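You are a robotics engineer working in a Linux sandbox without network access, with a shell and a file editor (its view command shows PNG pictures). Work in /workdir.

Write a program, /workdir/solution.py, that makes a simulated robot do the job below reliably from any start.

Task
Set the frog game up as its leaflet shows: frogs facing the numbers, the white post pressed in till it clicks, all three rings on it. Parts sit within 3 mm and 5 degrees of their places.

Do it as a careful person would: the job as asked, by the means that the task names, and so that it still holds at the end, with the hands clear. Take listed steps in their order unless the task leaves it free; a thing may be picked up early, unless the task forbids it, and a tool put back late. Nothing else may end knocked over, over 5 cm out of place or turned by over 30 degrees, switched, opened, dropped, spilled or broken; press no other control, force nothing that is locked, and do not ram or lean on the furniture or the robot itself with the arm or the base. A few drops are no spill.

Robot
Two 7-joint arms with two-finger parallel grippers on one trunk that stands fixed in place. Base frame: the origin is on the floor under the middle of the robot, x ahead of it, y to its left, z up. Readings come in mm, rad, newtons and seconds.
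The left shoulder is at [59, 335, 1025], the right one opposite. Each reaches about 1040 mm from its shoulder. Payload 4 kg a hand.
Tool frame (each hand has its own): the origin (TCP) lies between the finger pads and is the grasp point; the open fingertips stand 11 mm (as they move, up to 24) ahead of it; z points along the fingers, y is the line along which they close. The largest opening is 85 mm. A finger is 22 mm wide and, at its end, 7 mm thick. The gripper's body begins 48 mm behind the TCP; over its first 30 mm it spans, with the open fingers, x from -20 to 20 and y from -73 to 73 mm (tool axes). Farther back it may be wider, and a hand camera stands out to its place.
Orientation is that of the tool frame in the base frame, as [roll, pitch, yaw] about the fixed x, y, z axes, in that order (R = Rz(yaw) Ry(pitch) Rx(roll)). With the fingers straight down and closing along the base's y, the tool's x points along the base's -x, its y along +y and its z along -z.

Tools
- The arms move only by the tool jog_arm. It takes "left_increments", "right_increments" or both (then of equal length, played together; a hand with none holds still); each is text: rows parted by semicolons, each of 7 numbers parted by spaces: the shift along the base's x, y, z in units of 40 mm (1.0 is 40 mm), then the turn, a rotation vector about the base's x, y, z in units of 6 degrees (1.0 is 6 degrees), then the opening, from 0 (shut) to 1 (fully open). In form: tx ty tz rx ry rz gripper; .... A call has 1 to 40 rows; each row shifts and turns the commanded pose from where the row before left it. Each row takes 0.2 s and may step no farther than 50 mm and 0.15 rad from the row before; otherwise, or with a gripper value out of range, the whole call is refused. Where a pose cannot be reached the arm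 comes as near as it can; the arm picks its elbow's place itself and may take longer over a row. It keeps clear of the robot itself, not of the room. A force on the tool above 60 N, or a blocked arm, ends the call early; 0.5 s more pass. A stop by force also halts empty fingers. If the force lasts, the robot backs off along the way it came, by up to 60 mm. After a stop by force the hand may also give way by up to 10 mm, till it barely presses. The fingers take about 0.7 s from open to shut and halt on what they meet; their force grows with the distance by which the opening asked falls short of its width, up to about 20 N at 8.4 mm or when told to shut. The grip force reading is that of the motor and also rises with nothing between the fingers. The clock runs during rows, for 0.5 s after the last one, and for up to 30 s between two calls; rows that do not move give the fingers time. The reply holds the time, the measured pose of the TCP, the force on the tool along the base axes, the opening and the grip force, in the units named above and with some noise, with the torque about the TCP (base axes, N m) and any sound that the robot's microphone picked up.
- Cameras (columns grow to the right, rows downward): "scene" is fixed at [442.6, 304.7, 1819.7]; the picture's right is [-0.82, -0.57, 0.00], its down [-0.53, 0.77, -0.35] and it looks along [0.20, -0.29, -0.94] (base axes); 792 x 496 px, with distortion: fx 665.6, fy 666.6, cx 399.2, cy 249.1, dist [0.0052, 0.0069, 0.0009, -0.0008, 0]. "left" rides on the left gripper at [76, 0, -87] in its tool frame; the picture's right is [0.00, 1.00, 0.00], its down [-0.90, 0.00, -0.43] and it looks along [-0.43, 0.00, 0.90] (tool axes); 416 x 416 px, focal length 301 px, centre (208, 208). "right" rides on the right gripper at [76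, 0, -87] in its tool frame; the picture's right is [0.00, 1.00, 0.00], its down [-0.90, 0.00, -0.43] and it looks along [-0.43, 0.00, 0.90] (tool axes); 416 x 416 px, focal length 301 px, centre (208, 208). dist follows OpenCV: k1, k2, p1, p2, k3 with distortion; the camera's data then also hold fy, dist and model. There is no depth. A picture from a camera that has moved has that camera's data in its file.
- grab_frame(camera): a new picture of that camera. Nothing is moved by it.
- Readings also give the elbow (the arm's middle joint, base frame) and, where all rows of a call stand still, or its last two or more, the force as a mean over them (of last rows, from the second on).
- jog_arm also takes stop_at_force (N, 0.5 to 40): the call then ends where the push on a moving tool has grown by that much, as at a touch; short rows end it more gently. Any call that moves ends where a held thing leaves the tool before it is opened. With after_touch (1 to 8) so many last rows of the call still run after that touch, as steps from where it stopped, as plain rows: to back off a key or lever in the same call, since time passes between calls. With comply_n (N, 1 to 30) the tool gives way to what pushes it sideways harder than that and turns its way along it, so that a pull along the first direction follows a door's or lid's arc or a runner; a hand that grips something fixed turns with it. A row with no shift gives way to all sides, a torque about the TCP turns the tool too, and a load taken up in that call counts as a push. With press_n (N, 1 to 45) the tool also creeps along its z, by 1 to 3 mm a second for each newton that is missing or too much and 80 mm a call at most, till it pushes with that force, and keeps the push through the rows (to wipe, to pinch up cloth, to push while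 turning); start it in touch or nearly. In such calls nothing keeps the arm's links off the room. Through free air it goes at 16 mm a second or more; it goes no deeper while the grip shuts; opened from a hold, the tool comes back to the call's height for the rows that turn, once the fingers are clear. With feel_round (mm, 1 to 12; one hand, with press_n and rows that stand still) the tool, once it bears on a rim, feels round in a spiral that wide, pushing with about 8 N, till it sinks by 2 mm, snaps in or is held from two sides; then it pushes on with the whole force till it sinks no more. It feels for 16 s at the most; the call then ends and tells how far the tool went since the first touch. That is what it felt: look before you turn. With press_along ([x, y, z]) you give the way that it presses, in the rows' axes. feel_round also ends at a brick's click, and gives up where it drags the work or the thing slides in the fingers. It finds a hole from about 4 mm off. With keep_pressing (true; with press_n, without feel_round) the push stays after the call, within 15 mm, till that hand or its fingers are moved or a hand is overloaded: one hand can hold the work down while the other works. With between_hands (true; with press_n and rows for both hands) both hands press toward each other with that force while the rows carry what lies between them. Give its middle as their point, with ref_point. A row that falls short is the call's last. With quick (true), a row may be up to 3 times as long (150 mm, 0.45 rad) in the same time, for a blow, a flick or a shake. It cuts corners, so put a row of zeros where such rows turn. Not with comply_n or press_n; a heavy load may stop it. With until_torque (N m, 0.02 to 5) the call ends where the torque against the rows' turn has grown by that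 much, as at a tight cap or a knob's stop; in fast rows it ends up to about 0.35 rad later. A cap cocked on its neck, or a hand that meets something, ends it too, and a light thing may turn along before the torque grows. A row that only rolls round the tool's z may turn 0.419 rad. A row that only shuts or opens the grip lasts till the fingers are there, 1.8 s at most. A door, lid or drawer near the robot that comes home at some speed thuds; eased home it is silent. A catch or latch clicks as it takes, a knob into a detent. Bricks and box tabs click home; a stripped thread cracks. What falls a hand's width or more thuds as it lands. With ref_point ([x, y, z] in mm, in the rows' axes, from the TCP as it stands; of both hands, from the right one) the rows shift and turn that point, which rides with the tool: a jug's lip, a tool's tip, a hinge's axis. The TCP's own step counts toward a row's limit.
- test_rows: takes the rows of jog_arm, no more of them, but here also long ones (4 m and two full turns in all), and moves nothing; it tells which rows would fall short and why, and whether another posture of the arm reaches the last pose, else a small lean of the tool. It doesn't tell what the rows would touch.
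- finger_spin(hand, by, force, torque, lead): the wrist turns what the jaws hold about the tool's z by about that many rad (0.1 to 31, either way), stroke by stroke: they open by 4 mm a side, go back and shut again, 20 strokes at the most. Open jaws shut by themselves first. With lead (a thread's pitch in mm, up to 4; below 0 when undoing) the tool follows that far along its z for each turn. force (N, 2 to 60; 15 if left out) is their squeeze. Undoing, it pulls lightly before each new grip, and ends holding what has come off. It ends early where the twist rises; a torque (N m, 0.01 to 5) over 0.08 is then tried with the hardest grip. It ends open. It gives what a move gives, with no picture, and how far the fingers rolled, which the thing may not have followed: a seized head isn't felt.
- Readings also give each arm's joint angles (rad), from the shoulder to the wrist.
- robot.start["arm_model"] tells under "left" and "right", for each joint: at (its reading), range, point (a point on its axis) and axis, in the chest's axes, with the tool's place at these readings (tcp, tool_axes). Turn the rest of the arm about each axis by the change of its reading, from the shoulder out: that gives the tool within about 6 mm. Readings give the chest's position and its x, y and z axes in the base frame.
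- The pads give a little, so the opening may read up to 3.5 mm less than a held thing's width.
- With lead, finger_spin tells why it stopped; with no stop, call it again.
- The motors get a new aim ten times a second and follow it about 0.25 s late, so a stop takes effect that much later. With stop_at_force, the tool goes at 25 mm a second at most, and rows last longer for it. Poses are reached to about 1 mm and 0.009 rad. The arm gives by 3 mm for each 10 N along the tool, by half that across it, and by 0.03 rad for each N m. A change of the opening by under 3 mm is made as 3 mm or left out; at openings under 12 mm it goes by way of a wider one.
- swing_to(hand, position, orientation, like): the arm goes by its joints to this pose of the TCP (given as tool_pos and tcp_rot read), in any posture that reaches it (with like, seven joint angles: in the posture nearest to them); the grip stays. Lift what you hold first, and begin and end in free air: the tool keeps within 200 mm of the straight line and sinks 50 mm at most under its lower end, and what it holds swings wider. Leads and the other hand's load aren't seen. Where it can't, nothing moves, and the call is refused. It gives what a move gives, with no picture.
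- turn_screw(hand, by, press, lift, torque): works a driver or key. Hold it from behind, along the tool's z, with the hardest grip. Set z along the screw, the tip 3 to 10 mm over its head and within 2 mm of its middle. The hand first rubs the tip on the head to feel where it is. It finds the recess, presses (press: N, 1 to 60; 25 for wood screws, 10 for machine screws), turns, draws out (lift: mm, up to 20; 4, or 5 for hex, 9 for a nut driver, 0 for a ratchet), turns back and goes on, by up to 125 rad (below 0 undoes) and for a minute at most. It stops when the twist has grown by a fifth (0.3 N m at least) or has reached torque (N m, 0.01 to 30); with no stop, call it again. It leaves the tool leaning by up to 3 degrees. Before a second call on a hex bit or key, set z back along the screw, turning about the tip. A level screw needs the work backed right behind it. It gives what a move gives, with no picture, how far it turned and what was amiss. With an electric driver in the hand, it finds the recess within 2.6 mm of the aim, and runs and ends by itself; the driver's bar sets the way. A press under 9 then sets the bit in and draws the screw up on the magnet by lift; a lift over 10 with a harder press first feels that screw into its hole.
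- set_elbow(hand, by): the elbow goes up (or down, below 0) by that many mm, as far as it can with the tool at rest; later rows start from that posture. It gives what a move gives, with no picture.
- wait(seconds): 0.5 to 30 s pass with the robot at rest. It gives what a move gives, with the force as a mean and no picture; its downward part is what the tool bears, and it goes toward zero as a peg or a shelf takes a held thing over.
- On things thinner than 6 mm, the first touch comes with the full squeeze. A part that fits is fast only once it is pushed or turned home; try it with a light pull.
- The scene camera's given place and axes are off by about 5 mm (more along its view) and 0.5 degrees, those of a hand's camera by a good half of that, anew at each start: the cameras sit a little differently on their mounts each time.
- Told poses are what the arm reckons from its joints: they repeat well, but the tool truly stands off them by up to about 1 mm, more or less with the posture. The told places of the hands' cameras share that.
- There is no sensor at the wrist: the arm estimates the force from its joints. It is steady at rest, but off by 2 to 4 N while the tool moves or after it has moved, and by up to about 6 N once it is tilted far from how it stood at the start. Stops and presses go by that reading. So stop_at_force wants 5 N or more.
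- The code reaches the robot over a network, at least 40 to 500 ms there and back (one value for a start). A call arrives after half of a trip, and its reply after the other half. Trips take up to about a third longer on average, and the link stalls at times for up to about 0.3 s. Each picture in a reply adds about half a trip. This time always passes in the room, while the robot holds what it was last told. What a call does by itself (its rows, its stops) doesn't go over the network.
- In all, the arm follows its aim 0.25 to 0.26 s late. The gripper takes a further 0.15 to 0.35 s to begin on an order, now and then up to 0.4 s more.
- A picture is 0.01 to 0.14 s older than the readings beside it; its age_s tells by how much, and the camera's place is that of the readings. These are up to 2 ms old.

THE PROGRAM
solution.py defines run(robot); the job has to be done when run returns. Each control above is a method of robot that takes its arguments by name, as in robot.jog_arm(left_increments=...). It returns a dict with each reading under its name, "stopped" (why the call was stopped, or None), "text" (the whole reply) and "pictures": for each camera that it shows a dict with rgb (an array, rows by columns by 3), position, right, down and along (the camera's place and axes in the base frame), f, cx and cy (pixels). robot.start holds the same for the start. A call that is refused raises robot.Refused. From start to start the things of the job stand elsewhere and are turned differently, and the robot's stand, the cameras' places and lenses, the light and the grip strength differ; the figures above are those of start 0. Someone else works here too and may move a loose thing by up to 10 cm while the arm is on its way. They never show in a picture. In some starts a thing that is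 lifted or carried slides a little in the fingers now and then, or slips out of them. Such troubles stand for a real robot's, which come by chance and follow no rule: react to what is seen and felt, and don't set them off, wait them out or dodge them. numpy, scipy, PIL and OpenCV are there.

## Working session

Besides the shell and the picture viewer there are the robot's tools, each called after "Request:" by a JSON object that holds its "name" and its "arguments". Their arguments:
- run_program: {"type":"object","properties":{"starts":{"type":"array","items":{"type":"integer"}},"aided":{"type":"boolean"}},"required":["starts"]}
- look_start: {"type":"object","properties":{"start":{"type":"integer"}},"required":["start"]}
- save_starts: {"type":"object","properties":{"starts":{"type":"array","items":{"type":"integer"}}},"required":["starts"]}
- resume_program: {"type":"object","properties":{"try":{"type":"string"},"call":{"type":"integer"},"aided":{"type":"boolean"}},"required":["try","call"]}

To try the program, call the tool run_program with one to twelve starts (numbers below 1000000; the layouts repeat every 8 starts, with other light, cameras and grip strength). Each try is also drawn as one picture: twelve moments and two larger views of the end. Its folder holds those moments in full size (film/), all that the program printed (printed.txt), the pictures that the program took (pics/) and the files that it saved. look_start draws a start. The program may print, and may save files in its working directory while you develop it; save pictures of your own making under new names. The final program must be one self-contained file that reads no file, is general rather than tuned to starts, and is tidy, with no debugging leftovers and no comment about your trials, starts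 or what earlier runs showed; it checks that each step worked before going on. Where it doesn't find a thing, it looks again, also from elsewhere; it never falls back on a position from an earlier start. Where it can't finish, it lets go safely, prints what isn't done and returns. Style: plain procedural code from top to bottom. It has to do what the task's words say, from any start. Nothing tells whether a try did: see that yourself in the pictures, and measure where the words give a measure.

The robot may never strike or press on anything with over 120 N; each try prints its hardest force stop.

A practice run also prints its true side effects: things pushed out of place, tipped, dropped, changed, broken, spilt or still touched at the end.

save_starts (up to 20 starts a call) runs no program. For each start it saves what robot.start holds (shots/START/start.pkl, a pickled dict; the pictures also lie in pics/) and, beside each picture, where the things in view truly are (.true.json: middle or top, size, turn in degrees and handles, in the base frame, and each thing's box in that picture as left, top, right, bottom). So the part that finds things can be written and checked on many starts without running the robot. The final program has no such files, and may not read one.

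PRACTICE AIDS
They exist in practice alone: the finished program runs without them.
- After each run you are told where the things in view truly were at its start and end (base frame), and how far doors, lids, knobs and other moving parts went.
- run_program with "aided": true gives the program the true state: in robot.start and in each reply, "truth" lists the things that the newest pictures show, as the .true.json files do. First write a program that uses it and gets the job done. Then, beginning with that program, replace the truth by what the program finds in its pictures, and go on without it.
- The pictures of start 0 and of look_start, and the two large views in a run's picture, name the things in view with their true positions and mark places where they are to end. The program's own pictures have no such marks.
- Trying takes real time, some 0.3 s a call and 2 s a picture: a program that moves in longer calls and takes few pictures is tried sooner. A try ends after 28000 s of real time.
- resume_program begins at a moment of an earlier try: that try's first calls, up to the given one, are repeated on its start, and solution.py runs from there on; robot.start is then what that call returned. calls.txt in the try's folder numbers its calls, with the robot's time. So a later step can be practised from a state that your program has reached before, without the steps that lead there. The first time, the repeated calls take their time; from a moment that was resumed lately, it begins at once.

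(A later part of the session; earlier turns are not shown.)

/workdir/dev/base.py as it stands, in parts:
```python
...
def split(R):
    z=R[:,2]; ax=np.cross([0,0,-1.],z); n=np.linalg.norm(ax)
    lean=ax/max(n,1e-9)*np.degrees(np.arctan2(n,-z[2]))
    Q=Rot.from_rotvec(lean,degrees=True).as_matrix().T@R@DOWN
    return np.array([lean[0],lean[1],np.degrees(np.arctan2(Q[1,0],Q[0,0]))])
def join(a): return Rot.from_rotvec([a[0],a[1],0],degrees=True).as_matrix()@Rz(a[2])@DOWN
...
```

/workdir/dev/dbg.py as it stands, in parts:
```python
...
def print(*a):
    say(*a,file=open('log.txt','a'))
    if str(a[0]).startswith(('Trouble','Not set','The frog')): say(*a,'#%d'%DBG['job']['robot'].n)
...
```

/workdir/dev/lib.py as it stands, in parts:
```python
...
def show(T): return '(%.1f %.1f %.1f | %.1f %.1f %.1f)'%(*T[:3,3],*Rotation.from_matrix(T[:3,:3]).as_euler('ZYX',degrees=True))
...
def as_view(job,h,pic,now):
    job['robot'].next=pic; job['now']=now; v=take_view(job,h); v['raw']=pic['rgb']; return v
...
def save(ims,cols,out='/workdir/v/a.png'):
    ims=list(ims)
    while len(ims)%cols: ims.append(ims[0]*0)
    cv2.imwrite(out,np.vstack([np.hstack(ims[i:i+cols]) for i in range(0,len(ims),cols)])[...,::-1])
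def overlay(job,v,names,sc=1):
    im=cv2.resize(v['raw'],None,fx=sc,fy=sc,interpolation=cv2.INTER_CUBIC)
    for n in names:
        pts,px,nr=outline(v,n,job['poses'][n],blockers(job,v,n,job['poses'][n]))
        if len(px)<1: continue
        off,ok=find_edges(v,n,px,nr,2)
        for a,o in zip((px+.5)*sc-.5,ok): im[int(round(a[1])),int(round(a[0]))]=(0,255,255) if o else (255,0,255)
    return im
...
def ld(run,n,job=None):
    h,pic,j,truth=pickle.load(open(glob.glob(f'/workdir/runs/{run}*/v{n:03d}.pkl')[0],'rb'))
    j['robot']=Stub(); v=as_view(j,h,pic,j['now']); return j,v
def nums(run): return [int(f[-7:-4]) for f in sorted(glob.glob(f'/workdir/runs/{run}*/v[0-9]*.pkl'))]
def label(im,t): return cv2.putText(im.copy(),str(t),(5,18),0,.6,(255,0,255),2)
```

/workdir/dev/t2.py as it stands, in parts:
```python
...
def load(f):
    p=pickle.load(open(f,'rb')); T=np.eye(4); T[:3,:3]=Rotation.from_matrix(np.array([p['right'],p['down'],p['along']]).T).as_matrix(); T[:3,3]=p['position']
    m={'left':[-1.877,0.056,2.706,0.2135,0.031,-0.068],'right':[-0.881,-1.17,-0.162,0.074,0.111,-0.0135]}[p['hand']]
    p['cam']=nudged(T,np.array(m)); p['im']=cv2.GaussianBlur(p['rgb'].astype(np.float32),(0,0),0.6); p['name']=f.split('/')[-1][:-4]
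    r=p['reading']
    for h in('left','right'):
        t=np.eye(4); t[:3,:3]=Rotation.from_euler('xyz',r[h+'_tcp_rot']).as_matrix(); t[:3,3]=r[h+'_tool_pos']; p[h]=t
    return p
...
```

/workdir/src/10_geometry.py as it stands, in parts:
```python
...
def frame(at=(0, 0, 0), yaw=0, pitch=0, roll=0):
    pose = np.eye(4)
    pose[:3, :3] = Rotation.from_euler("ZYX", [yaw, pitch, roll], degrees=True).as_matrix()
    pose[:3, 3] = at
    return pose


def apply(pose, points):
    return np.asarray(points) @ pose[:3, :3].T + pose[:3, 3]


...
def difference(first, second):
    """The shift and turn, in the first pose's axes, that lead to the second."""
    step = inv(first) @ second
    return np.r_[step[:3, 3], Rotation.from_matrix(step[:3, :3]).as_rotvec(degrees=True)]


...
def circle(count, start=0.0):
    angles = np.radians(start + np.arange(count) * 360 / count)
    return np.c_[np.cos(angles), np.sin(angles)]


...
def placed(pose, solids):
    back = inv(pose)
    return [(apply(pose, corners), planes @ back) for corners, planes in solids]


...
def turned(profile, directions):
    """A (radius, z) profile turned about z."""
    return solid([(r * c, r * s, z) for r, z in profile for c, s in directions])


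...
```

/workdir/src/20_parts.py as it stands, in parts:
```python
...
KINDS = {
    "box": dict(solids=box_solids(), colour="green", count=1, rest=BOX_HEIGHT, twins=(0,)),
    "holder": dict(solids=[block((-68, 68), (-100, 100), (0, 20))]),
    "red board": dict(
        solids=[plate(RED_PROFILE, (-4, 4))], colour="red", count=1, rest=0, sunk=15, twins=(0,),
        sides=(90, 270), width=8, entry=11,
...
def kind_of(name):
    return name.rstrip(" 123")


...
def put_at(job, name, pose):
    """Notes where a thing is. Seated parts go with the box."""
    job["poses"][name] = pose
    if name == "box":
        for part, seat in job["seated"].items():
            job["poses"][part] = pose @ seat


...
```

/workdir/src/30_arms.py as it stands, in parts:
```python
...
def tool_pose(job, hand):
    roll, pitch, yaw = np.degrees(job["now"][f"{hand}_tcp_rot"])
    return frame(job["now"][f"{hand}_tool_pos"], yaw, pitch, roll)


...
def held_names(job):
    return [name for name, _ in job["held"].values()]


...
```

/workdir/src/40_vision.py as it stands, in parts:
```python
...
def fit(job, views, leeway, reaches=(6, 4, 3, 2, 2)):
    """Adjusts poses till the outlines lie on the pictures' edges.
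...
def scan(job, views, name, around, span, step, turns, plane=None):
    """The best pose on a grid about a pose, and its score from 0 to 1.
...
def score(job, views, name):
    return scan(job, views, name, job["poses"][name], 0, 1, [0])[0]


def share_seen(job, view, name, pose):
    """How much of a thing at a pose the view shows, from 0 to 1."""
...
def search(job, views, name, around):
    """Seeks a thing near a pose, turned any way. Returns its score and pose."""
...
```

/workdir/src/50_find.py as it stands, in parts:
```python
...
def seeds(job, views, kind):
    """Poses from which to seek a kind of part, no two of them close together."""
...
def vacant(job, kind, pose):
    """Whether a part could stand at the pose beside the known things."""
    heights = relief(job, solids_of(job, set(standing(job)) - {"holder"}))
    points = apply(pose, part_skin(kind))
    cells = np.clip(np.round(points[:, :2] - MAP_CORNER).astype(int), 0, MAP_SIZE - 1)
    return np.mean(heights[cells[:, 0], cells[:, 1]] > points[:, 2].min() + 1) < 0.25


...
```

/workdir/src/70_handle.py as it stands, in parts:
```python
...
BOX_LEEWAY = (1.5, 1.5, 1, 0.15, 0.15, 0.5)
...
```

```bash
cd /workdir && grep -A22 "== spinner" runs/019_start17/log.txt | cut -c1-200 | head -40; echo; grep -A18 "== spinner" runs/019_start21/log.txt | cut -c1-200 | head -70; cat dev/s3.py dev/s1.py
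```

```text
== spinner left cost 2.0  t 355.6 call 126
  #128 fit spinner 0.52 [0.76 0.05 0.01 -0.00 -0.00 0.40]
  #137 fit spinner 0.50 [0.55 0.75 1.02 0.04 -6.16 -0.28]; box 0.72 [0.19 -0.06 -0.25 -0.06 -0.02 -0.05]
  #137 fit spinner 0.53 [-0.42 0.76 -1.64 0.01 -6.37 -0.32]; box 0.72 [0.19 -0.06 -0.25 -0.06 -0.01 -0.05]
  #141 fit spinner 0.44 [0.09 -0.17 -0.45 -0.00 -5.40 -0.01]; box 0.72 [-0.17 0.27 0.05 0.02 0.01 -0.01]
  #141 fit spinner 0.56 [0.36 0.05 -0.67 -0.01 1.77 0.02]; box 0.73 [-0.15 0.27 0.03 0.02 0.02 -0.00]
    #144 off seat [0.12 -0.08 3.97 0.19 0.03 -0.31] [-1.6, -1.7, -0.4]
    #145 jog_a [('press', 12)] [-2.6, 1.9, 10.3] 55.7 
    #145 off seat [-1.20 1.02 -10.15 0.45 0.43 -0.35] [-2.6, 1.9, 10.3]
  #147 fit spinner 0.57 [0.03 0.10 -0.41 0.02 1.30 -0.03]; box 0.71 [-0.05 -0.19 -0.00 0.01 -0.00 -0.01]
  #147 fit spinner 0.55 [0.18 0.09 0.05 0.04 -2.28 0.03]; box 0.71 [-0.05 -0.19 -0.00 0.02 -0.00 -0.01]
  #151 fit spinner 0.25 [0.47 0.96 -1.78 -1.50 0.37 2.63]
  NOT SITTING spinner
Trouble: the spinner has left its seat.
  #168 fit box 0.80 [0.21 0.03 0.05 -0.02 0.02 0.03]
  #168 fit ring 3 0.74 [-1.18 -0.48 -0.05 0.00 -0.00 1.67]
  #168 fit big frog 0.60 [-0.89 -0.04 0.13 0.05 0.33 0.00]
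  #168 fit spinner 0.29 [0.96 -2.11 -0.02 -0.03 -0.11 4.28]
  #168 fit ring 2 0.76 [-0.17 -0.31 -0.05 0.00 -0.00 -1.85]
  #168 fit red board 0.76 [0.37 -0.12 -0.06 -0.00 -0.00 -0.03]
  #168 fit blue board 1 0.68 [-0.75 0.11 -0.01 -0.00 -0.00 0.03]
  #168 fit ring 1 0.82 [0.83 -0.03 -0.07 -0.00 0.00 0.49]
  #168 fit bridge 1 0.75 [0.46 0.76 0.06 0.00 -0.00 -0.03]
--
== spinner right cost 7.3 STOPOVER (650.0 180.0 755.0 | -150.0 0.0 0.0) t 454.2 call 168
Trouble: the spinner is not where it was.
    #184 swing [('hand', 'left')] [0.7, -2.0, -1.2] 85.1 
  #188 fit box 0.79 [-0.09 0.05 0.00 -0.01 0.02 -0.01]
  #188 fit ring 3 0.73 [-0.94 0.06 -0.03 0.00 -0.00 0.69]
  #188 fit big frog 0.60 [-0.66 -0.06 -0.42 0.26 0.33 -0.08]
  #188 fit ring 2 0.76 [-0.03 0.09 -0.04 0.00 -0.00 -1.36]
  #188 fit red board 0.77 [-0.10 0.17 -0.03 -0.00 -0.00 -0.01]
  #188 fit blue board 1 0.67 [-1.13 0.61 0.00 -0.00 -0.00 -0.00]
  #188 fit ring 1 0.82 [-0.21 0.21 -0.07 -0.00 0.00 0.29]
  #188 fit bridge 1 0.78 [0.82 -0.07 0.07 0.00 -0.00 -0.13]
  #188 fit post 0.56 [-0.87 0.54 0.00 0.00 0.00 0.13]
  #188 fit bridge 2 0.71 [0.31 0.05 -0.06 -0.00 -0.00 0.06]
  #188 fit small frog 1 0.55 [-1.60 0.45 -0.69 0.72 1.12 -0.31]
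  #188 fit blue board 2 0.65 [-1.09 0.61 0.01 -0.00 0.00 0.01]
  #188 fit small frog 2 0.57 [1.74 -0.75 -5.19 0.69 1.06 0.05]

== spinner left cost 1.7  t 357.4 call 126
  #128 fit spinner 0.47 [1.41 0.04 0.05 0.00 -0.00 -0.38]
  #137 fit spinner 0.46 [-1.63 0.15 0.39 0.20 -0.57 0.33]; box 0.76 [-0.06 0.04 -0.12 -0.05 -0.08 0.01]
  #137 fit spinner 0.51 [2.63 0.11 4.78 0.10 -13.69 0.04]; box 0.76 [-0.07 0.04 -0.12 -0.05 -0.08 0.01]
  #141 fit spinner 0.50 [0.21 0.06 0.22 0.26 3.85 0.15]; box 0.74 [-0.06 0.13 -0.17 -0.01 -0.02 0.02]
  #141 fit spinner 0.42 [2.62 0.06 3.79 0.19 1.19 0.16]; box 0.74 [-0.06 0.13 -0.17 -0.00 -0.02 0.02]
    #144 off seat [-17.66 10.95 20.53 -2.35 -2.91 0.57] [-4.3, -0.2, 9.5]
    #145 jog_a [('press', 12), ('feel_', 4)] [-0.2, 0.0, 1.9] 55.7 the left went: [-5.2, 1.0, -24.1] | stopped in row 3 (left hand): it sank and bears again, or is held from two sides
    #145 off seat [-22.71 12.22 -3.47 -4.28 -3.18 -0.88] [-0.2, 0.0, 1.9]
    #146 jog_a [('press', 12)] [-2.0, 1.1, 11.6] 55.7 
    #146 off seat [-22.24 11.75 -3.67 -4.34 -3.35 -0.88] [-2.0, 1.1, 11.6]
  #148 fit spinner 0.42 [0.05 -0.24 0.81 0.48 1.03 0.40]; box 0.73 [-0.11 -0.31 0.14 0.01 0.02 0.01]
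  #148 fit spinner 0.49 [-0.42 -0.10 -0.73 -0.39 -8.11 -0.19]; box 0.73 [-0.12 -0.31 0.14 0.01 0.02 0.00]
  #152 fit spinner 0.20 [-1.94 0.49 0.21 -2.22 2.07 -5.51]
  NOT SITTING spinner
Trouble: the spinner has left its seat.
    #159 swing [('hand', 'left')] [-0.5, 0.5, 1.3] 85.1 
  #170 fit box 0.75 [0.27 0.03 0.09 -0.01 0.02 -0.03]
  #170 fit ring 3 0.48 [0.55 -0.22 -0.05 0.00 -0.00 -1.66]
--
== spinner right cost 4.6  t 467.3 call 170
  #172 fit spinner 0.40 [1.85 -0.01 0.18 -0.00 -0.00 0.09]
  #181 fit spinner 0.34 [1.19 0.06 1.32 0.24 -0.84 0.29]; box 0.74 [-0.50 0.07 0.45 -0.06 -0.00 -0.02]
  #181 fit spinner 0.44 [-2.41 0.81 -2.76 0.63 2.00 0.25]; box 0.73 [-0.51 0.07 0.46 -0.06 -0.01 -0.03]
  #185 fit spinner 0.43 [-0.38 0.08 0.05 0.06 -2.52 0.09]; box 0.70 [-0.09 0.01 0.05 0.02 -0.02 0.03]
  #185 fit spinner 0.37 [1.08 0.13 0.96 0.15 1.04 0.05]; box 0.70 [-0.09 0.00 0.05 0.02 -0.02 0.03]
    #188 off seat [0.36 0.23 3.31 -0.44 -0.07 0.26] [0.0, 0.5, -0.7]
    #189 jog_a [('press', 12)] [-0.2, 1.1, -0.7] 55.7 
    #189 off seat [-0.15 0.32 -22.99 -0.44 -0.07 0.26] [-0.2, 1.1, -0.7]
  #191 fit spinner 0.10 [0.05 -0.04 -0.32 -0.04 -0.14 -0.01]; box 0.72 [0.08 -0.05 0.15 0.00 0.05 0.02]
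  #191 fit spinner 0.11 [-0.01 0.05 0.36 0.02 0.05 -0.03]; box 0.72 [0.08 -0.05 0.15 0.00 0.05 0.02]
  #195 fit spinner 0.22 [1.66 0.13 1.15 -0.46 -1.48 -4.57]
  NOT SITTING spinner
Trouble: the spinner has left its seat.
  #213 fit box 0.77 [-0.38 0.10 -0.13 -0.02 -0.06 -0.03]
  #213 fit ring 3 0.54 [0.36 0.13 -0.08 0.00 -0.00 -0.67]
  #213 fit small frog 2 0.50 [2.98 0.19 4.38 0.87 -1.43 -1.08]
  #213 fit bridge 2 0.66 [0.24 0.76 0.09 0.00 0.00 -1.95]
  #213 fit bridge 1 0.73 [-0.00 -0.47 0.06 0.00 0.00 -0.07]
exec(open('dev/lib.py').read())
# s3.py run cols x y z half n...: crops about a point
run=sys.argv[1]; cols=int(sys.argv[2]); P=np.array([*map(float,sys.argv[3:6])]); half=float(sys.argv[6]); ims=[]
for n in map(int,sys.argv[7:]):
    j,v=ld(run,n); c=project(v,P); r=half*v['focus']/norm(P-v['camera'][:3,3]); s=150/r
    ims.append(label(cv2.warpAffine(v['raw'],np.array([[s,0,150-s*c[0]],[0,s,150-s*c[1]]]),(300,300),flags=cv2.INTER_CUBIC),n))
save(ims,cols)
exec(open('dev/lib.py').read())
run=sys.argv[1]; ims=[]; cols=int(sys.argv[2]); sc=float(sys.argv[3])
for n in map(int,sys.argv[4:]):
    j,v=ld(run,n); names=held_names(j)+['box']
    if not j['held']: names=[x for x in j['poses'] if x!='holder']
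    ims.append(label(overlay(j,v,[x for x in names if x in j['poses']],sc),n))
    for h,(nm,ih) in j['held'].items(): print(n,nm,'tool',show(tool_pose(j,h)),'grip',show(inv(ih)@FINGERS_DOWN),np.degrees(j['now'][h+'_joint angles']).round())
save(ims,cols)
```

```bash
cd /workdir && python dev/s1.py 019_start17 4 1 136 137 140 141 146 147 150 151 && cp v/a.png v/b.png && python dev/s1.py 019_start21 4 1 136 137 140 141 147 148 151 152
```

```text
136 spinner tool (654.7 -33.3 867.9 | 13.2 -14.7 -179.9) grip (1.8 0.0 9.6 | 0.0 14.8 0.0) [ 42.  55.  15.  53.  -2.  62. -47.]
137 spinner tool (654.7 -33.3 867.9 | 13.2 -14.7 -179.9) grip (1.8 0.0 9.6 | 0.0 14.8 0.0) [ 42.  55.  15.  53.  -2.  62. -47.]
140 spinner tool (653.5 -33.0 848.5 | 13.2 -21.3 -179.9) grip (2.1 -0.7 8.4 | 0.3 20.9 -0.0) [ 47.  54.  19.  63.   1.  51. -52.]
141 spinner tool (653.5 -33.0 848.5 | 13.2 -21.3 -179.9) grip (2.1 -0.7 8.4 | 0.3 20.9 -0.0) [ 47.  54.  19.  63.   1.  51. -52.]
146 spinner tool (660.5 -31.8 843.9 | 13.0 -19.6 179.5) grip (-3.9 -0.8 30.1 | 0.3 19.2 -0.0) [ 45.  55.  17.  61.   0.  52. -49.]
147 spinner tool (660.5 -31.8 843.9 | 13.0 -19.6 179.5) grip (-3.9 -0.8 30.1 | 0.3 19.2 -0.0) [ 45.  55.  17.  61.   0.  52. -49.]
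136 spinner tool (676.0 -38.8 869.4 | 7.2 -15.2 -179.8) grip (-3.0 0.0 10.0 | 180.0 15.0 0.0) [ 38.  57.   7.  49.   5.  63. -43.]
137 spinner tool (676.0 -38.8 869.4 | 7.2 -15.2 -179.8) grip (-3.0 0.0 10.0 | 180.0 15.0 0.0) [ 38.  57.   7.  49.   5.  63. -43.]
140 spinner tool (663.2 -29.7 854.3 | 7.5 6.8 177.1) grip (4.1 -0.1 9.0 | 179.9 -13.7 0.1) [ 28.  78.  33.   1. -39. 105. -37.]
141 spinner tool (663.2 -29.7 854.3 | 7.5 6.8 177.1) grip (4.1 -0.1 9.0 | 179.9 -13.7 0.1) [ 28.  78.  33.   1. -39. 105. -37.]
147 spinner tool (658.0 -29.0 829.6 | 5.8 6.3 175.3) grip (3.3 -0.1 9.0 | 179.7 -9.8 0.4) [ 33.  71.  32.  25. -37.  91. -27.]
148 spinner tool (658.0 -29.0 829.6 | 5.8 6.3 175.3) grip (3.3 -0.1 9.0 | 179.7 -9.8 0.4) [ 33.  71.  32.  25. -37.  91. -27.]
```

View /workdir/v/b.png

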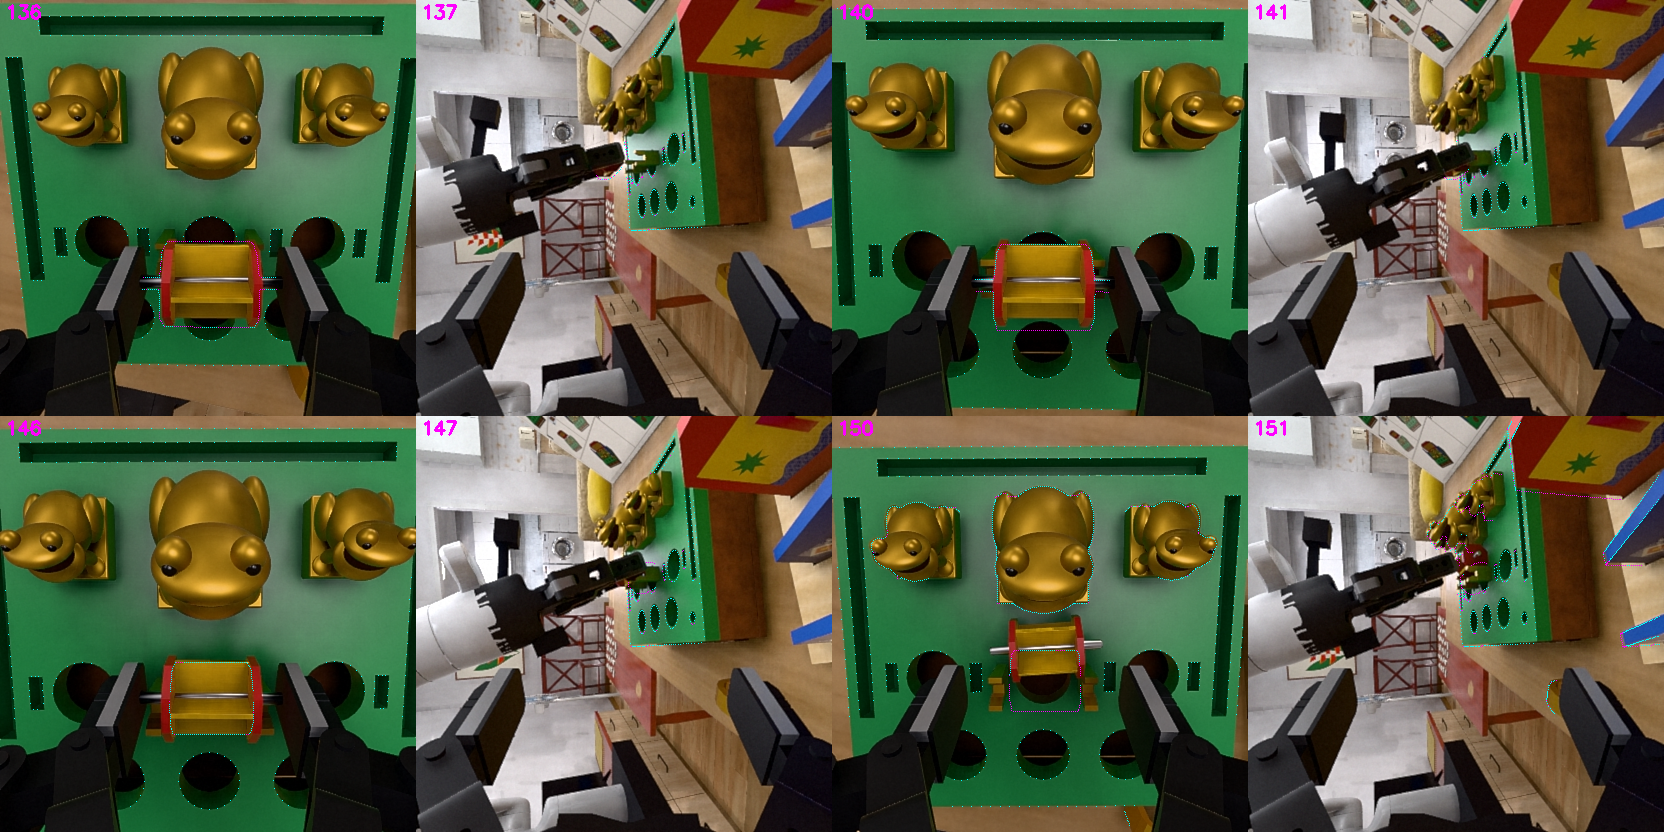

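View /workdir/v/a.png

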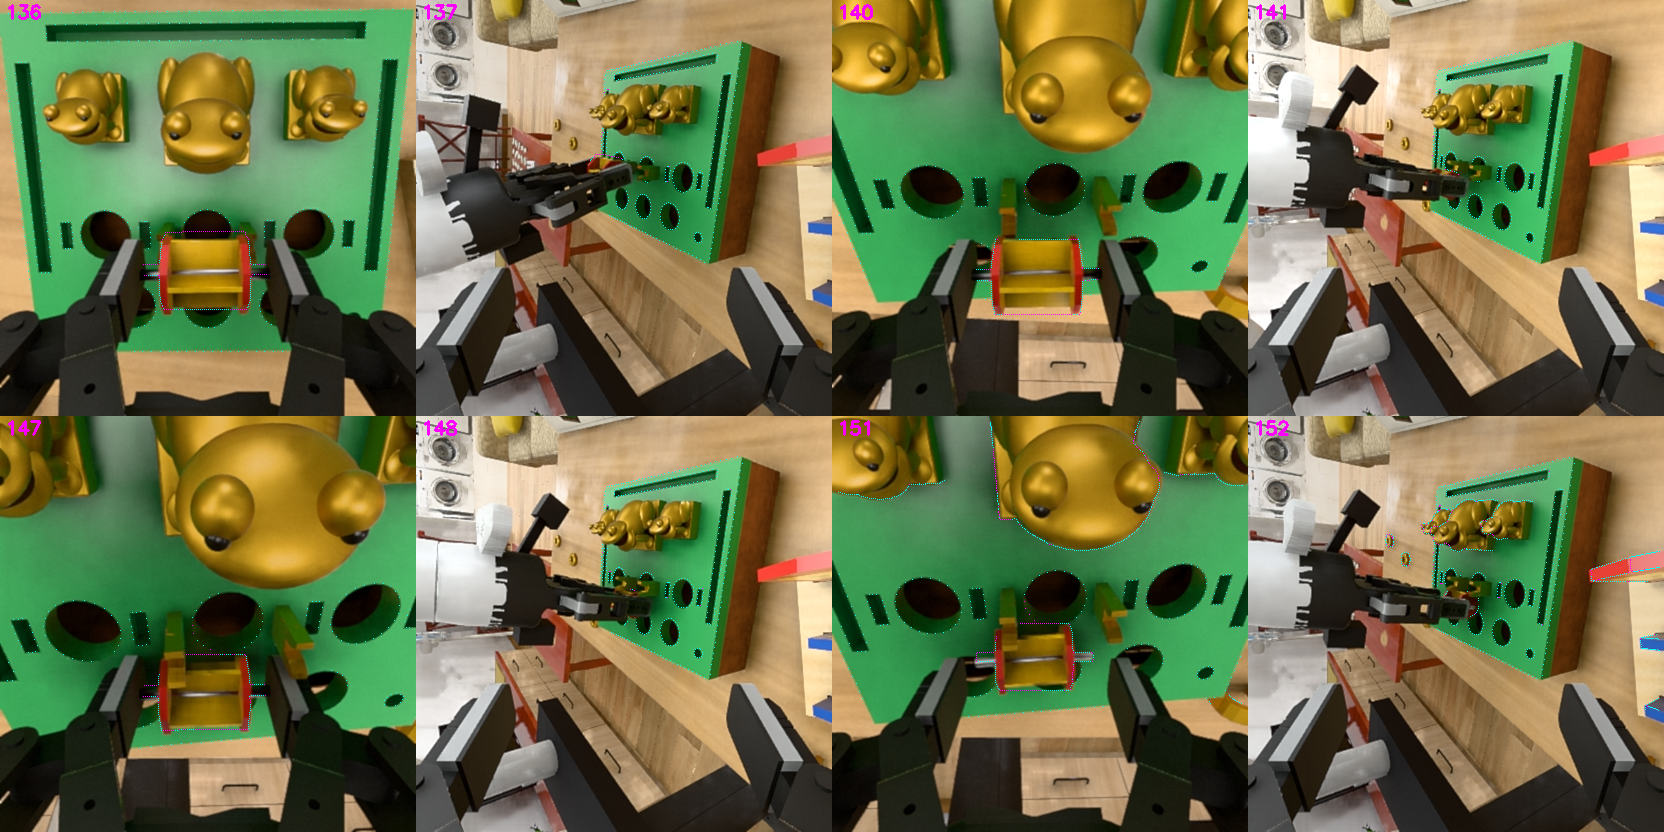

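```bash
cd /workdir && cat > dev/h1.py <<'E'
exec(open('dev/lib.py').read())
# in-hand changes per carry
for d in sorted(sum((glob.glob(f'runs/{r}*') for r in sys.argv[1:]),[])):
    run=d.split('/')[1]; seq=[]; out=[]
    for n in nums(run+'/../'+run) if 0 else [int(f[-7:-4]) for f in sorted(glob.glob(d+'/v[0-9]*.pkl'))]:
        h,pic,j,_=pickle.load(open(d+'/v%03d.pkl'%n,'rb'))
        if j['held']:
            (hd_,(nm,ih)),=j['held'].items(); T=tool_pose(j,hd_)
            if not seq or seq[-1][0]!=nm or seq[-1][3]: seq.append([nm,[],n,False])
            if not seq[-1][1] or not np.allclose(seq[-1][1][-1][0],ih): seq[-1][1].append((ih,T))
        elif seq: seq[-1][3]=True
    for nm,L,n,_ in seq:
        if len(L)<2: continue
        a=L[0][1]@L[0][0]; b=L[0][1]@L[-1][0]; g=L[0][1][:3,3]; loc=apply(inv(a),g)
        dv=apply(b,loc)-g; ang=difference(a,b)[3:]
        if norm(dv)>2.6 or (norm(ang)>3 and nm!='spinner'): out.append('%s#%d d%s a%.0f'%(nm,n,np.round(dv).astype(int),norm(ang)))
    print(run,len(seq),' | '.join(out))
E
python dev/h1.py 018 019
```

```text
018_start2 2 small frog 1#173 d[ 7 -3 23] a4
018_start6 14 ring 3#348 d[ 2 -2  3] a6 | ring 1#374 d[ 1 -1  2] a3
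018_start7 14 spinner#137 d[ 4 -1  1] a17 | ring 3#352 d[ 2 -2  2] a5 | ring 2#378 d[ 2 -1  1] a4 | ring 1#404 d[ 3 -6  1] a17
019_start16 13 bridge 1#165 d[-1 -1 -3] a2 | ring 3#356 d[ 2 -1  1] a5
019_start17 11 small frog 1#83 d[0 0 1] a4 | spinner#136 d[ -7  -2 -20] a4
019_start18 1 
019_start19 13 small frog 1#82 d[-1  0  1] a4 | red board#215 d[  0  -2 -14] a5 | blue board 1#243 d[-1  0 -7] a1
019_start20 13 big frog#111 d[ 0  0 -1] a3 | spinner#137 d[ 3 -1  1] a15 | bridge 2#164 d[0 2 1] a5 | ring 2#330 d[ 0 -1  0] a3 | ring 1#354 d[ 1 -1  1] a4 | ring 3#378 d[2 0 2] a3
019_start21 6 spinner#136 d[-6 -1 -2] a25 | spinner#180 d[-18  -2 -17] a3 | big frog#250 d[ 2  0 -2] a5
019_start22 14 small frog 2#82 d[-1  0  1] a4 | spinner#135 d[2 0 1] a5 | ring 3#350 d[ 1 -1  3] a2 | ring 1#374 d[ 1 -2  2] a5
019_start23 14 spinner#135 d[ 3 -1  1] a12 | bridge 1#212 d[ 1 -1 -3] a2 | red board#265 d[ 1  0 -3] a1
019_start24 13 small frog 1#60 d[0 0 1] a3 | small frog 2#87 d[0 0 1] a4 | bridge 1#167 d[-1  0 -2] a4 | ring 3#334 d[ 1 -2  2] a4
019_start25 14 small frog 1#83 d[0 0 0] a3 | spinner#136 d[3 0 1] a13 | bridge 2#163 d[0 2 1] a4 | red board#218 d[ 0 -1 -7] a1 | ring 3#372 d[ 1 -1 -1] a5
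019_start26 13 spinner#161 d[-3  1  1] a2
019_start27 13 spinner#139 d[-5  1  0] a12 | ring 3#360 d[ 1 -1  0] a3
```

```bash
cd /workdir && python dev/s1.py 019_start17 4 1 364 365 370 371 && cp v/a.png v/b.png && python - <<'E'
exec(open('dev/lib.py').read())
print(nums('019_start26')[:26]); print(nums('019_start18')[:26])
ims=[]
for n in nums('019_start26')[3:6]+nums('019_start26')[15:18]+nums('019_start26')[21:23]:
    j,v=ld('019_start26',n); ims.append(label(np.hstack([v['raw']]),n))
a=cv2.imread('v/b.png')[...,::-1]
save([a[:,i*416:i*416+416] for i in range(4)]+ims,4)
E
```

```text
364 post tool (619.6 -136.0 866.1 | 27.7 -20.5 -179.9) grip (-2.2 0.0 54.1 | 180.0 20.3 -0.0) [  9.  37. -12.  95.   8.  29.   4.]
365 post tool (619.6 -136.0 866.1 | 27.7 -20.5 -179.9) grip (-2.2 0.0 54.1 | 180.0 20.3 -0.0) [  9.  37. -12.  95.   8.  29.   4.]
370 post tool (620.6 -136.6 848.9 | 27.8 -20.1 180.0) grip (-2.2 0.0 54.2 | 180.0 20.3 -0.1) [ 10.  39. -12.  95.   8.  27.   3.]
371 post tool (620.6 -136.6 848.9 | 27.8 -20.1 180.0) grip (-2.2 0.0 54.2 | 180.0 20.3 -0.1) [ 10.  39. -12.  95.   8.  27.   3.]
[3, 5, 9, 11, 14, 16, 19, 21, 25, 28, 31, 33, 35, 37, 39, 41, 43, 45, 47, 49, 51, 53, 55, 58, 61, 66]
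[5, 9, 11, 13, 16, 18, 21, 23, 27, 30, 32, 36, 38, 40, 42, 44, 47, 50, 52, 54, 56, 59, 61, 64, 67, 72]
```

View /workdir/v/a.png

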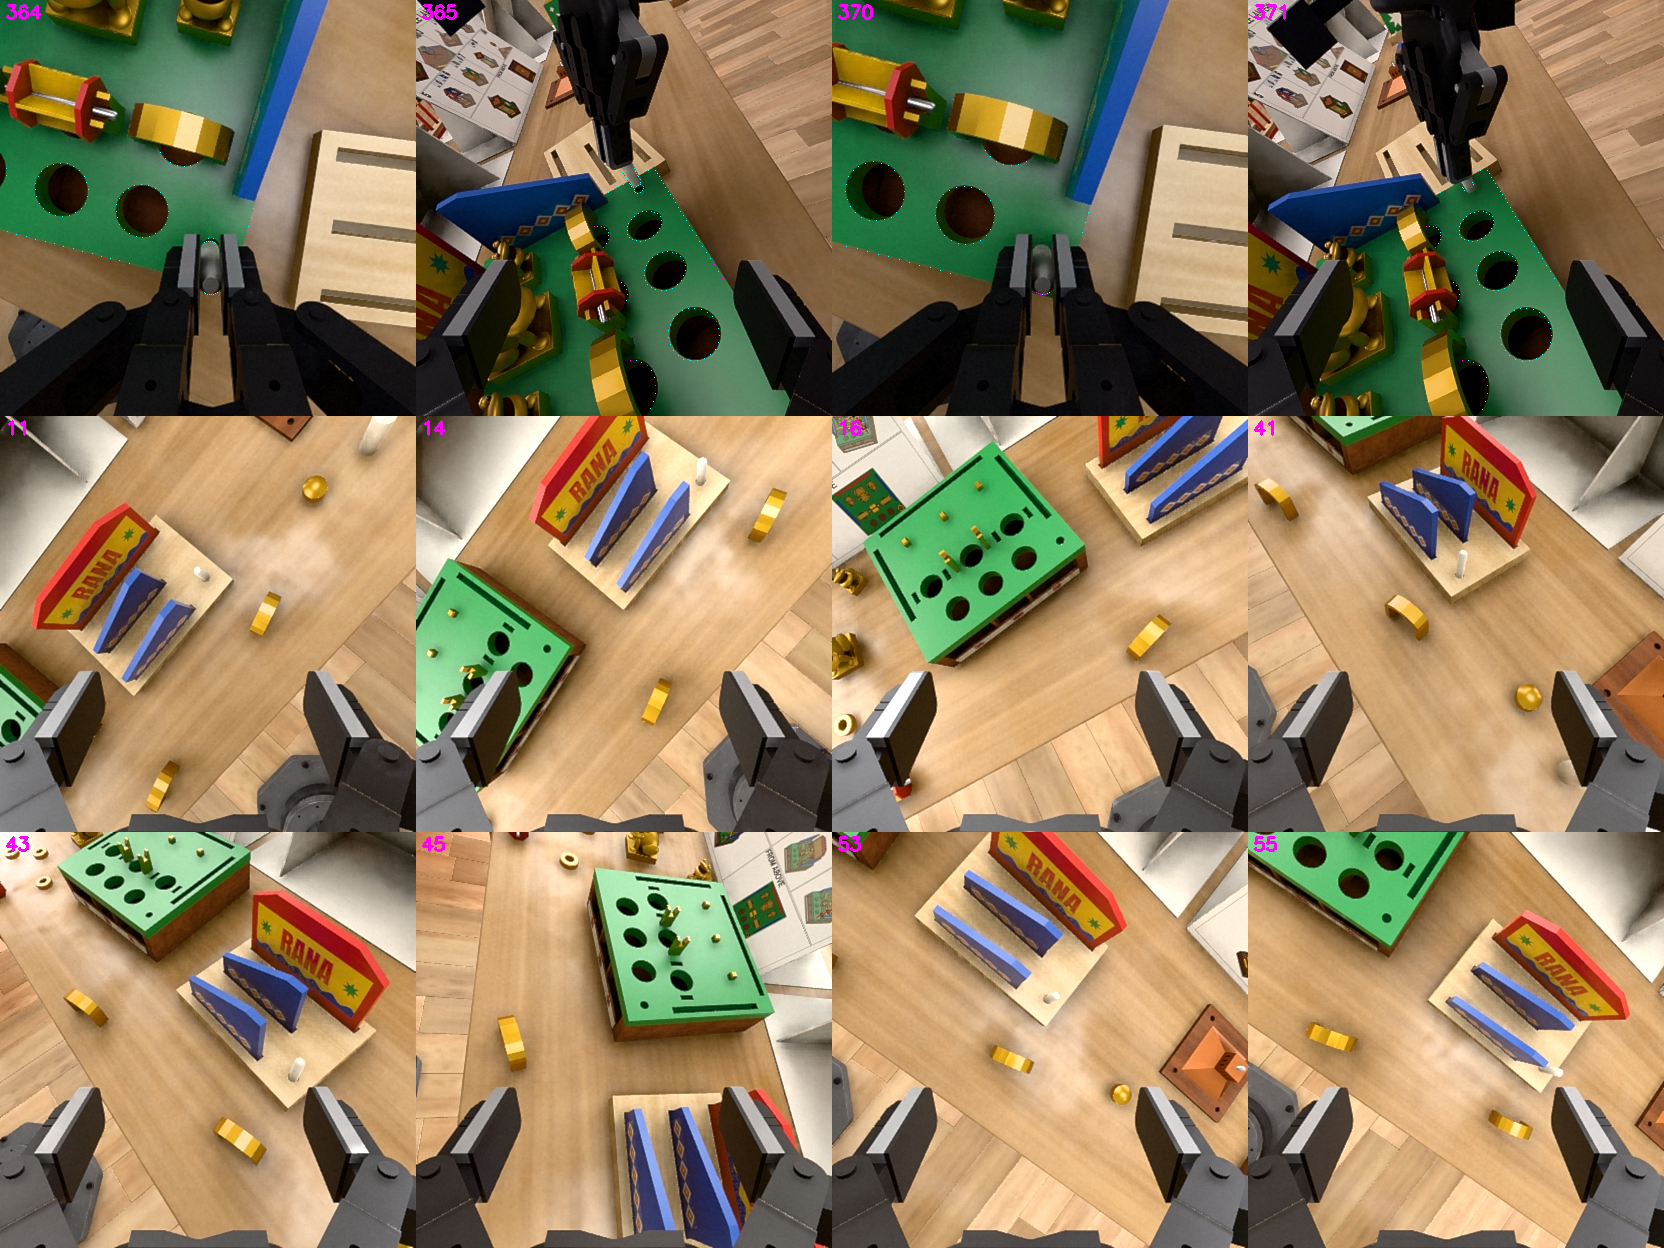

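```bash
cd /workdir && cat dev/f3.py; cat > /tmp/d.py <<'E'
exec(open('dev/lib.py').read())
run='019_start26'
N=nums(run)[:12]
j,_=ld(run,nums(run)[12]); views=[]
for n in N:
    h,pic,jj,_=pickle.load(open(f'runs/{run}/v{n:03d}.pkl','rb')); views.append(as_view(j,h,pic,jj['now']))
print({k:show(v) for k,v in j['poses'].items()})
for s in seeds(j,views,'blue board'):
    val,p=search(j,views,'blue board 2',s); print(show(s),val,show(p),vacant(j,'blue board',p))
T=j['poses']['blue board 1']@frame((-52,0,0)); put_at(j,'blue board 2',T); 
print([round(share_seen(j,v,'blue board 2',T),2) for v in views],[round(score(j,[v],'blue board 2'),2) for v in views])
E
python /tmp/d.py
```

```text
exec(open('dev/lib.py').read())
cv2.setNumThreads(1)
def report(job,V,T):
    out=[]
    for n,P in T.items():
        if n=='holder': continue
        k=kind_of(n); c=[m for m in names_of(k) if m in job['poses']]
        if not c: out.append(n+' MISSING'); continue
        m=min(c,key=lambda m:norm((job['poses'][m]-P)[:3,3])); d=difference(P,job['poses'][m]); per=360/len(facts(n)['twins']); a=(d[5]+per/2)%per-per/2
        bad=norm(d[:3])>4.5 or (abs(a)>5 and per>20)
        out.append('%s %.2f'%(n[:2]+n[-2:].strip(),score(job,showing(job,V,m,job['poses'][m]),m))+(' BAD%s'%f6([*d[:3],a]) if bad else ''))
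    print(' | '.join(out))
if __name__=='__main__':
  for s in sys.argv[1:]:
    if s[0]=='r':
        run=s[1:]; job=blank(); V=[]; th={}
        for n in nums(run)[:6]:
            h,pic,j,truth=pickle.load(open(glob.glob(f'/workdir/runs/{run}*/v{n:03d}.pkl')[0],'rb')); V.append(as_view(job,h,pic,j['now']))
            for t in truth or []: th[(t['name'],*t['centre'])]=t
        T=truth_poses(th.values()) if th else layout(int(glob.glob(f'/workdir/runs/{run}*')[0].split('start')[-1])%8)
    else: job,V,T=load9(int(s)); V=V[:4]
    t0=time.time(); find_all(job,V); print(s,round(time.time()-t0),end='s '); report(job,V,T); sys.stdout.flush()
{'box': '(740.4 -4.1 804.0 | 6.9 0.1 -0.1)', 'red board': '(763.6 -293.6 745.1 | 0.3 -0.0 -0.0)', 'holder': '(711.6 -293.9 740.1 | 0.3 -0.0 -0.0)', 'blue board 1': '(711.5 -273.9 745.1 | 0.3 0.0 -0.0)', 'post': '(672.3 -374.1 747.0 | 0.8 0.0 -0.0)', 'bridge 1': '(584.8 -387.8 740.0 | 15.0 0.0 0.0)', 'bridge 2': '(537.7 -135.4 740.1 | 16.7 0.0 0.0)', 'ring 1': '(603.7 173.9 739.9 | 1.0 -0.0 0.0)', 'ring 2': '(593.0 313.4 739.9 | 1.2 -0.0 0.0)', 'big frog': '(728.3 237.8 739.9 | -1.1 0.0 -0.0)', 'ring 3': '(635.7 265.7 739.8 | -0.1 -0.0 0.0)', 'spinner': '(528.5 219.4 754.7 | -0.3 0.0 -0.0)', 'small frog 1': '(766.8 320.7 740.0 | -6.3 -0.0 -0.0)', 'small frog 2': '(831.2 186.4 740.0 | 25.3 -0.0 0.0)'}
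(666.2 -286.3 745.0 | 0.0 0.0 0.0) 0.7829342683898277 (712.2 -274.3 745.0 | 1.2 0.0 0.0) False
[np.float64(0.0), np.float64(0.0), np.float64(0.05), np.float64(1.0), np.float64(1.0), np.float64(0.73), np.float64(0.0), np.float64(1.0), np.float64(0.0), np.float64(0.0), np.float64(0.0), np.float64(0.05)] [np.float64(0.0), np.float64(0.0), np.float64(0.53), np.float64(0.71), np.float64(0.71), np.float64(0.79), np.float64(0.0), np.float64(0.76), np.float64(0.0), np.float64(0.0), np.float64(0.0), np.float64(0.84)]
```

```bash
cd /workdir && cat dev/t5.py | head -30; cat > dev/t6.py <<'E'
exec(open('dev/lib.py').read())
import copy
def pairs(run,kind):
    N=nums(run); out=[]
    for a,b in zip(N,N[1:]):
        if b==a+1:
            j=pickle.load(open(glob.glob(f'runs/{run}/v{a:03d}.pkl')[0],'rb'))[2]
            if j['held'] and kind_of(held_names(j)[0])==kind: out.append((a,b))
    return out
def load2(run,a,b):
    j,v=ld(run,a); h,pic,_,_=pickle.load(open(f'runs/{run}/v{b:03d}.pkl','rb')); return j,[v,as_view(j,h,pic,j['now'])]
RUNS=[d.split('/')[1] for d in sorted(glob.glob('runs/019*'))]
if __name__=='__main__':
    disc=lambda a,b:turned([(16,a),(16,b)],circle(8,22.5)); axle=turned([(2.3,-28),(2.3,28)],circle(8))
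    stub=lambda s:turned([(2.3,17*s),(2.3,28*s)],circle(8))
    M={'prism rb':([disc(-17,17),axle],'red or brass'),'prism r':([disc(-17,17),axle],'red'),'discs':([disc(-17,-14),disc(14,17),axle],'red'),'core':([disc(-17,-14),disc(14,17),turned([(13,-14),(13,14)],circle(8,22.5)),axle],'red')}
    ims=[]
    for run in RUNS:
        P=pairs(run,'spinner')
        if not P: continue
        out=[]
        for k,(s,c) in M.items():
            j,V=load2(run,*P[0]); KINDS['spinner'].update(solids=placed(frame(roll=90),s),colour=c); h=list(j['held'])[0]; T=tool_pose(j,h); e=j['poses']['spinner']
            val,sl=scan(j,V,'spinner',e,21,1.5,[0],T@frame(roll=90))
            fit(j,V,{'spinner':(2.5,.3,2.5,.4,.01,.4),'box':BOX_LEEWAY})
            out.append('%s %.2f %s scan %.2f %s'%(k[:1],score(j,V,'spinner'),np.round((j['poses']['spinner']-e)[:3,3]@T[:3,:3],1)[[0,2]],val,np.round((sl-e)[:3,3]@T[:3,:3])[[0,2]]))
            if k=='discs': ims.append(overlay(j,V[0],['spinner'],3)[630:1030,424:824])
        print(run[-2:],' | '.join(out))
    save(ims[:8],4)
E
python dev/t6.py
```

```text
exec(open('dev/lib.py').read())
def mh(run,ns,j=None):
    j=ld(run,ns[-1])[0]; V=[ld(run,n)[1] for n in ns]; (h,(n,ih)),=j['held'].items(); it=iter(V)
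    tv=globals()['take_view']; globals()['take_view']=lambda job,c: next(it)
    b=j['poses'][n]; s0=score(j,V,n); measure_held(j,h,V); globals()['take_view']=tv
    print(run,ns,n,'%.2f -> %.2f'%(s0,score(j,V,n)),f6(difference(b,j['poses'][n]))); return [overlay(j,v,[n]) for v in V]
if __name__=='__main__':
  ims=[]
  for run,ns in [('017',[271]),('017',[171]),('017',[143,144]),('017',[148,149]),('015',[242]),('015',[220]),('015',[153])]: ims+=mh(run,ns)
  save(ims[:8],4)
16 p 0.42 [-0.2 -1.1] scan 0.49 [-2. -2.] | p 0.45 [-0.2 -1.1] scan 0.49 [-2.  0.] | d 0.45 [-0.3 -1.1] scan 0.43 [-0. -1.] | c 0.59 [-0.1 -0.9] scan 0.53 [-0. -1.]
17 p 0.50 [-0.4 -1.2] scan 0.49 [ 2. -2.] | p 0.48 [-0.4 -1.2] scan 0.46 [ 0. -0.] | d 0.41 [ 0.4 -0.7] scan 0.43 [ 2. -0.] | c 0.63 [ 1.  -0.5] scan 0.55 [ 2. -0.]
19 p 0.39 [ 1.4 -0.7] scan 0.49 [-13.  20.] | p 0.42 [-0.2 -2. ] scan 0.46 [0. 0.] | d 0.40 [ 1.2 -0.8] scan 0.39 [2. 0.] | c 0.57 [ 1.5 -0.7] scan 0.55 [0. 2.]
20 p 0.53 [ 0.9 -0.5] scan 0.51 [ 2. -2.] | p 0.52 [ 0.9 -0.5] scan 0.50 [-0. -0.] | d 0.41 [ 0.7 -0.4] scan 0.43 [ 2. -2.] | c 0.58 [ 1.  -0.6] scan 0.54 [-0.  1.]
21 p 0.50 [-1.5 -1.1] scan 0.51 [-3.  2.] | p 0.28 [0.2 0.9] scan 0.50 [-3.  0.] | d 0.43 [-1.8 -1.1] scan 0.43 [-2. -1.] | c 0.51 [-1.6 -1.3] scan 0.54 [-3.  2.]
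22 p 0.48 [ 1.2 -0.7] scan 0.54 [-0. -0.] | p 0.49 [ 1.2 -0.7] scan 0.53 [-0. -0.] | d 0.43 [ 0.9 -0.7] scan 0.41 [1. 0.] | c 0.55 [ 1.  -0.7] scan 0.55 [-0. -0.]
23 p 0.50 [ 1.4 -0.3] scan 0.53 [ 1. -1.] | p 0.49 [ 1.4 -0.3] scan 0.47 [ 1. -1.] | d 0.42 [ 1.3 -0.3] scan 0.42 [1. 0.] | c 0.53 [ 1.4 -0.5] scan 0.55 [1. 0.]
24 p 0.31 [ 1.3 -0.1] scan 0.48 [-3. -1.] | p 0.23 [0.8 0.4] scan 0.44 [-5.  2.] | d 0.27 [-0.2 -0. ] scan 0.42 [-2. -1.] | c 0.59 [-1.5 -1.3] scan 0.54 [-2. -1.]
25 p 0.51 [-0.2  0.4] scan 0.53 [ 2. -2.] | p 0.49 [-0.4  0.6] scan 0.51 [0. 1.] | d 0.40 [ 0.6 -0.1] scan 0.46 [ 2. -0.] | c 0.55 [ 0.8 -0.2] scan 0.59 [ 2. -0.]
26 p 0.42 [-0.3 -0.1] scan 0.55 [-2. -2.] | p 0.45 [-0.3 -0. ] scan 0.50 [-2. -2.] | d 0.46 [-0.4 -0.1] scan 0.46 [-0. -0.] | c 0.66 [-0.2  0.3] scan 0.58 [-0. -0.]
27 p 0.44 [-0.3 -1.5] scan 0.50 [-1. -1.] | p 0.47 [-0.3 -1.5] scan 0.47 [-1. -1.] | d 0.39 [-0.6 -1.5] scan 0.38 [ 2. -3.] | c 0.59 [-0.  -1.5] scan 0.53 [-0. -2.]
```

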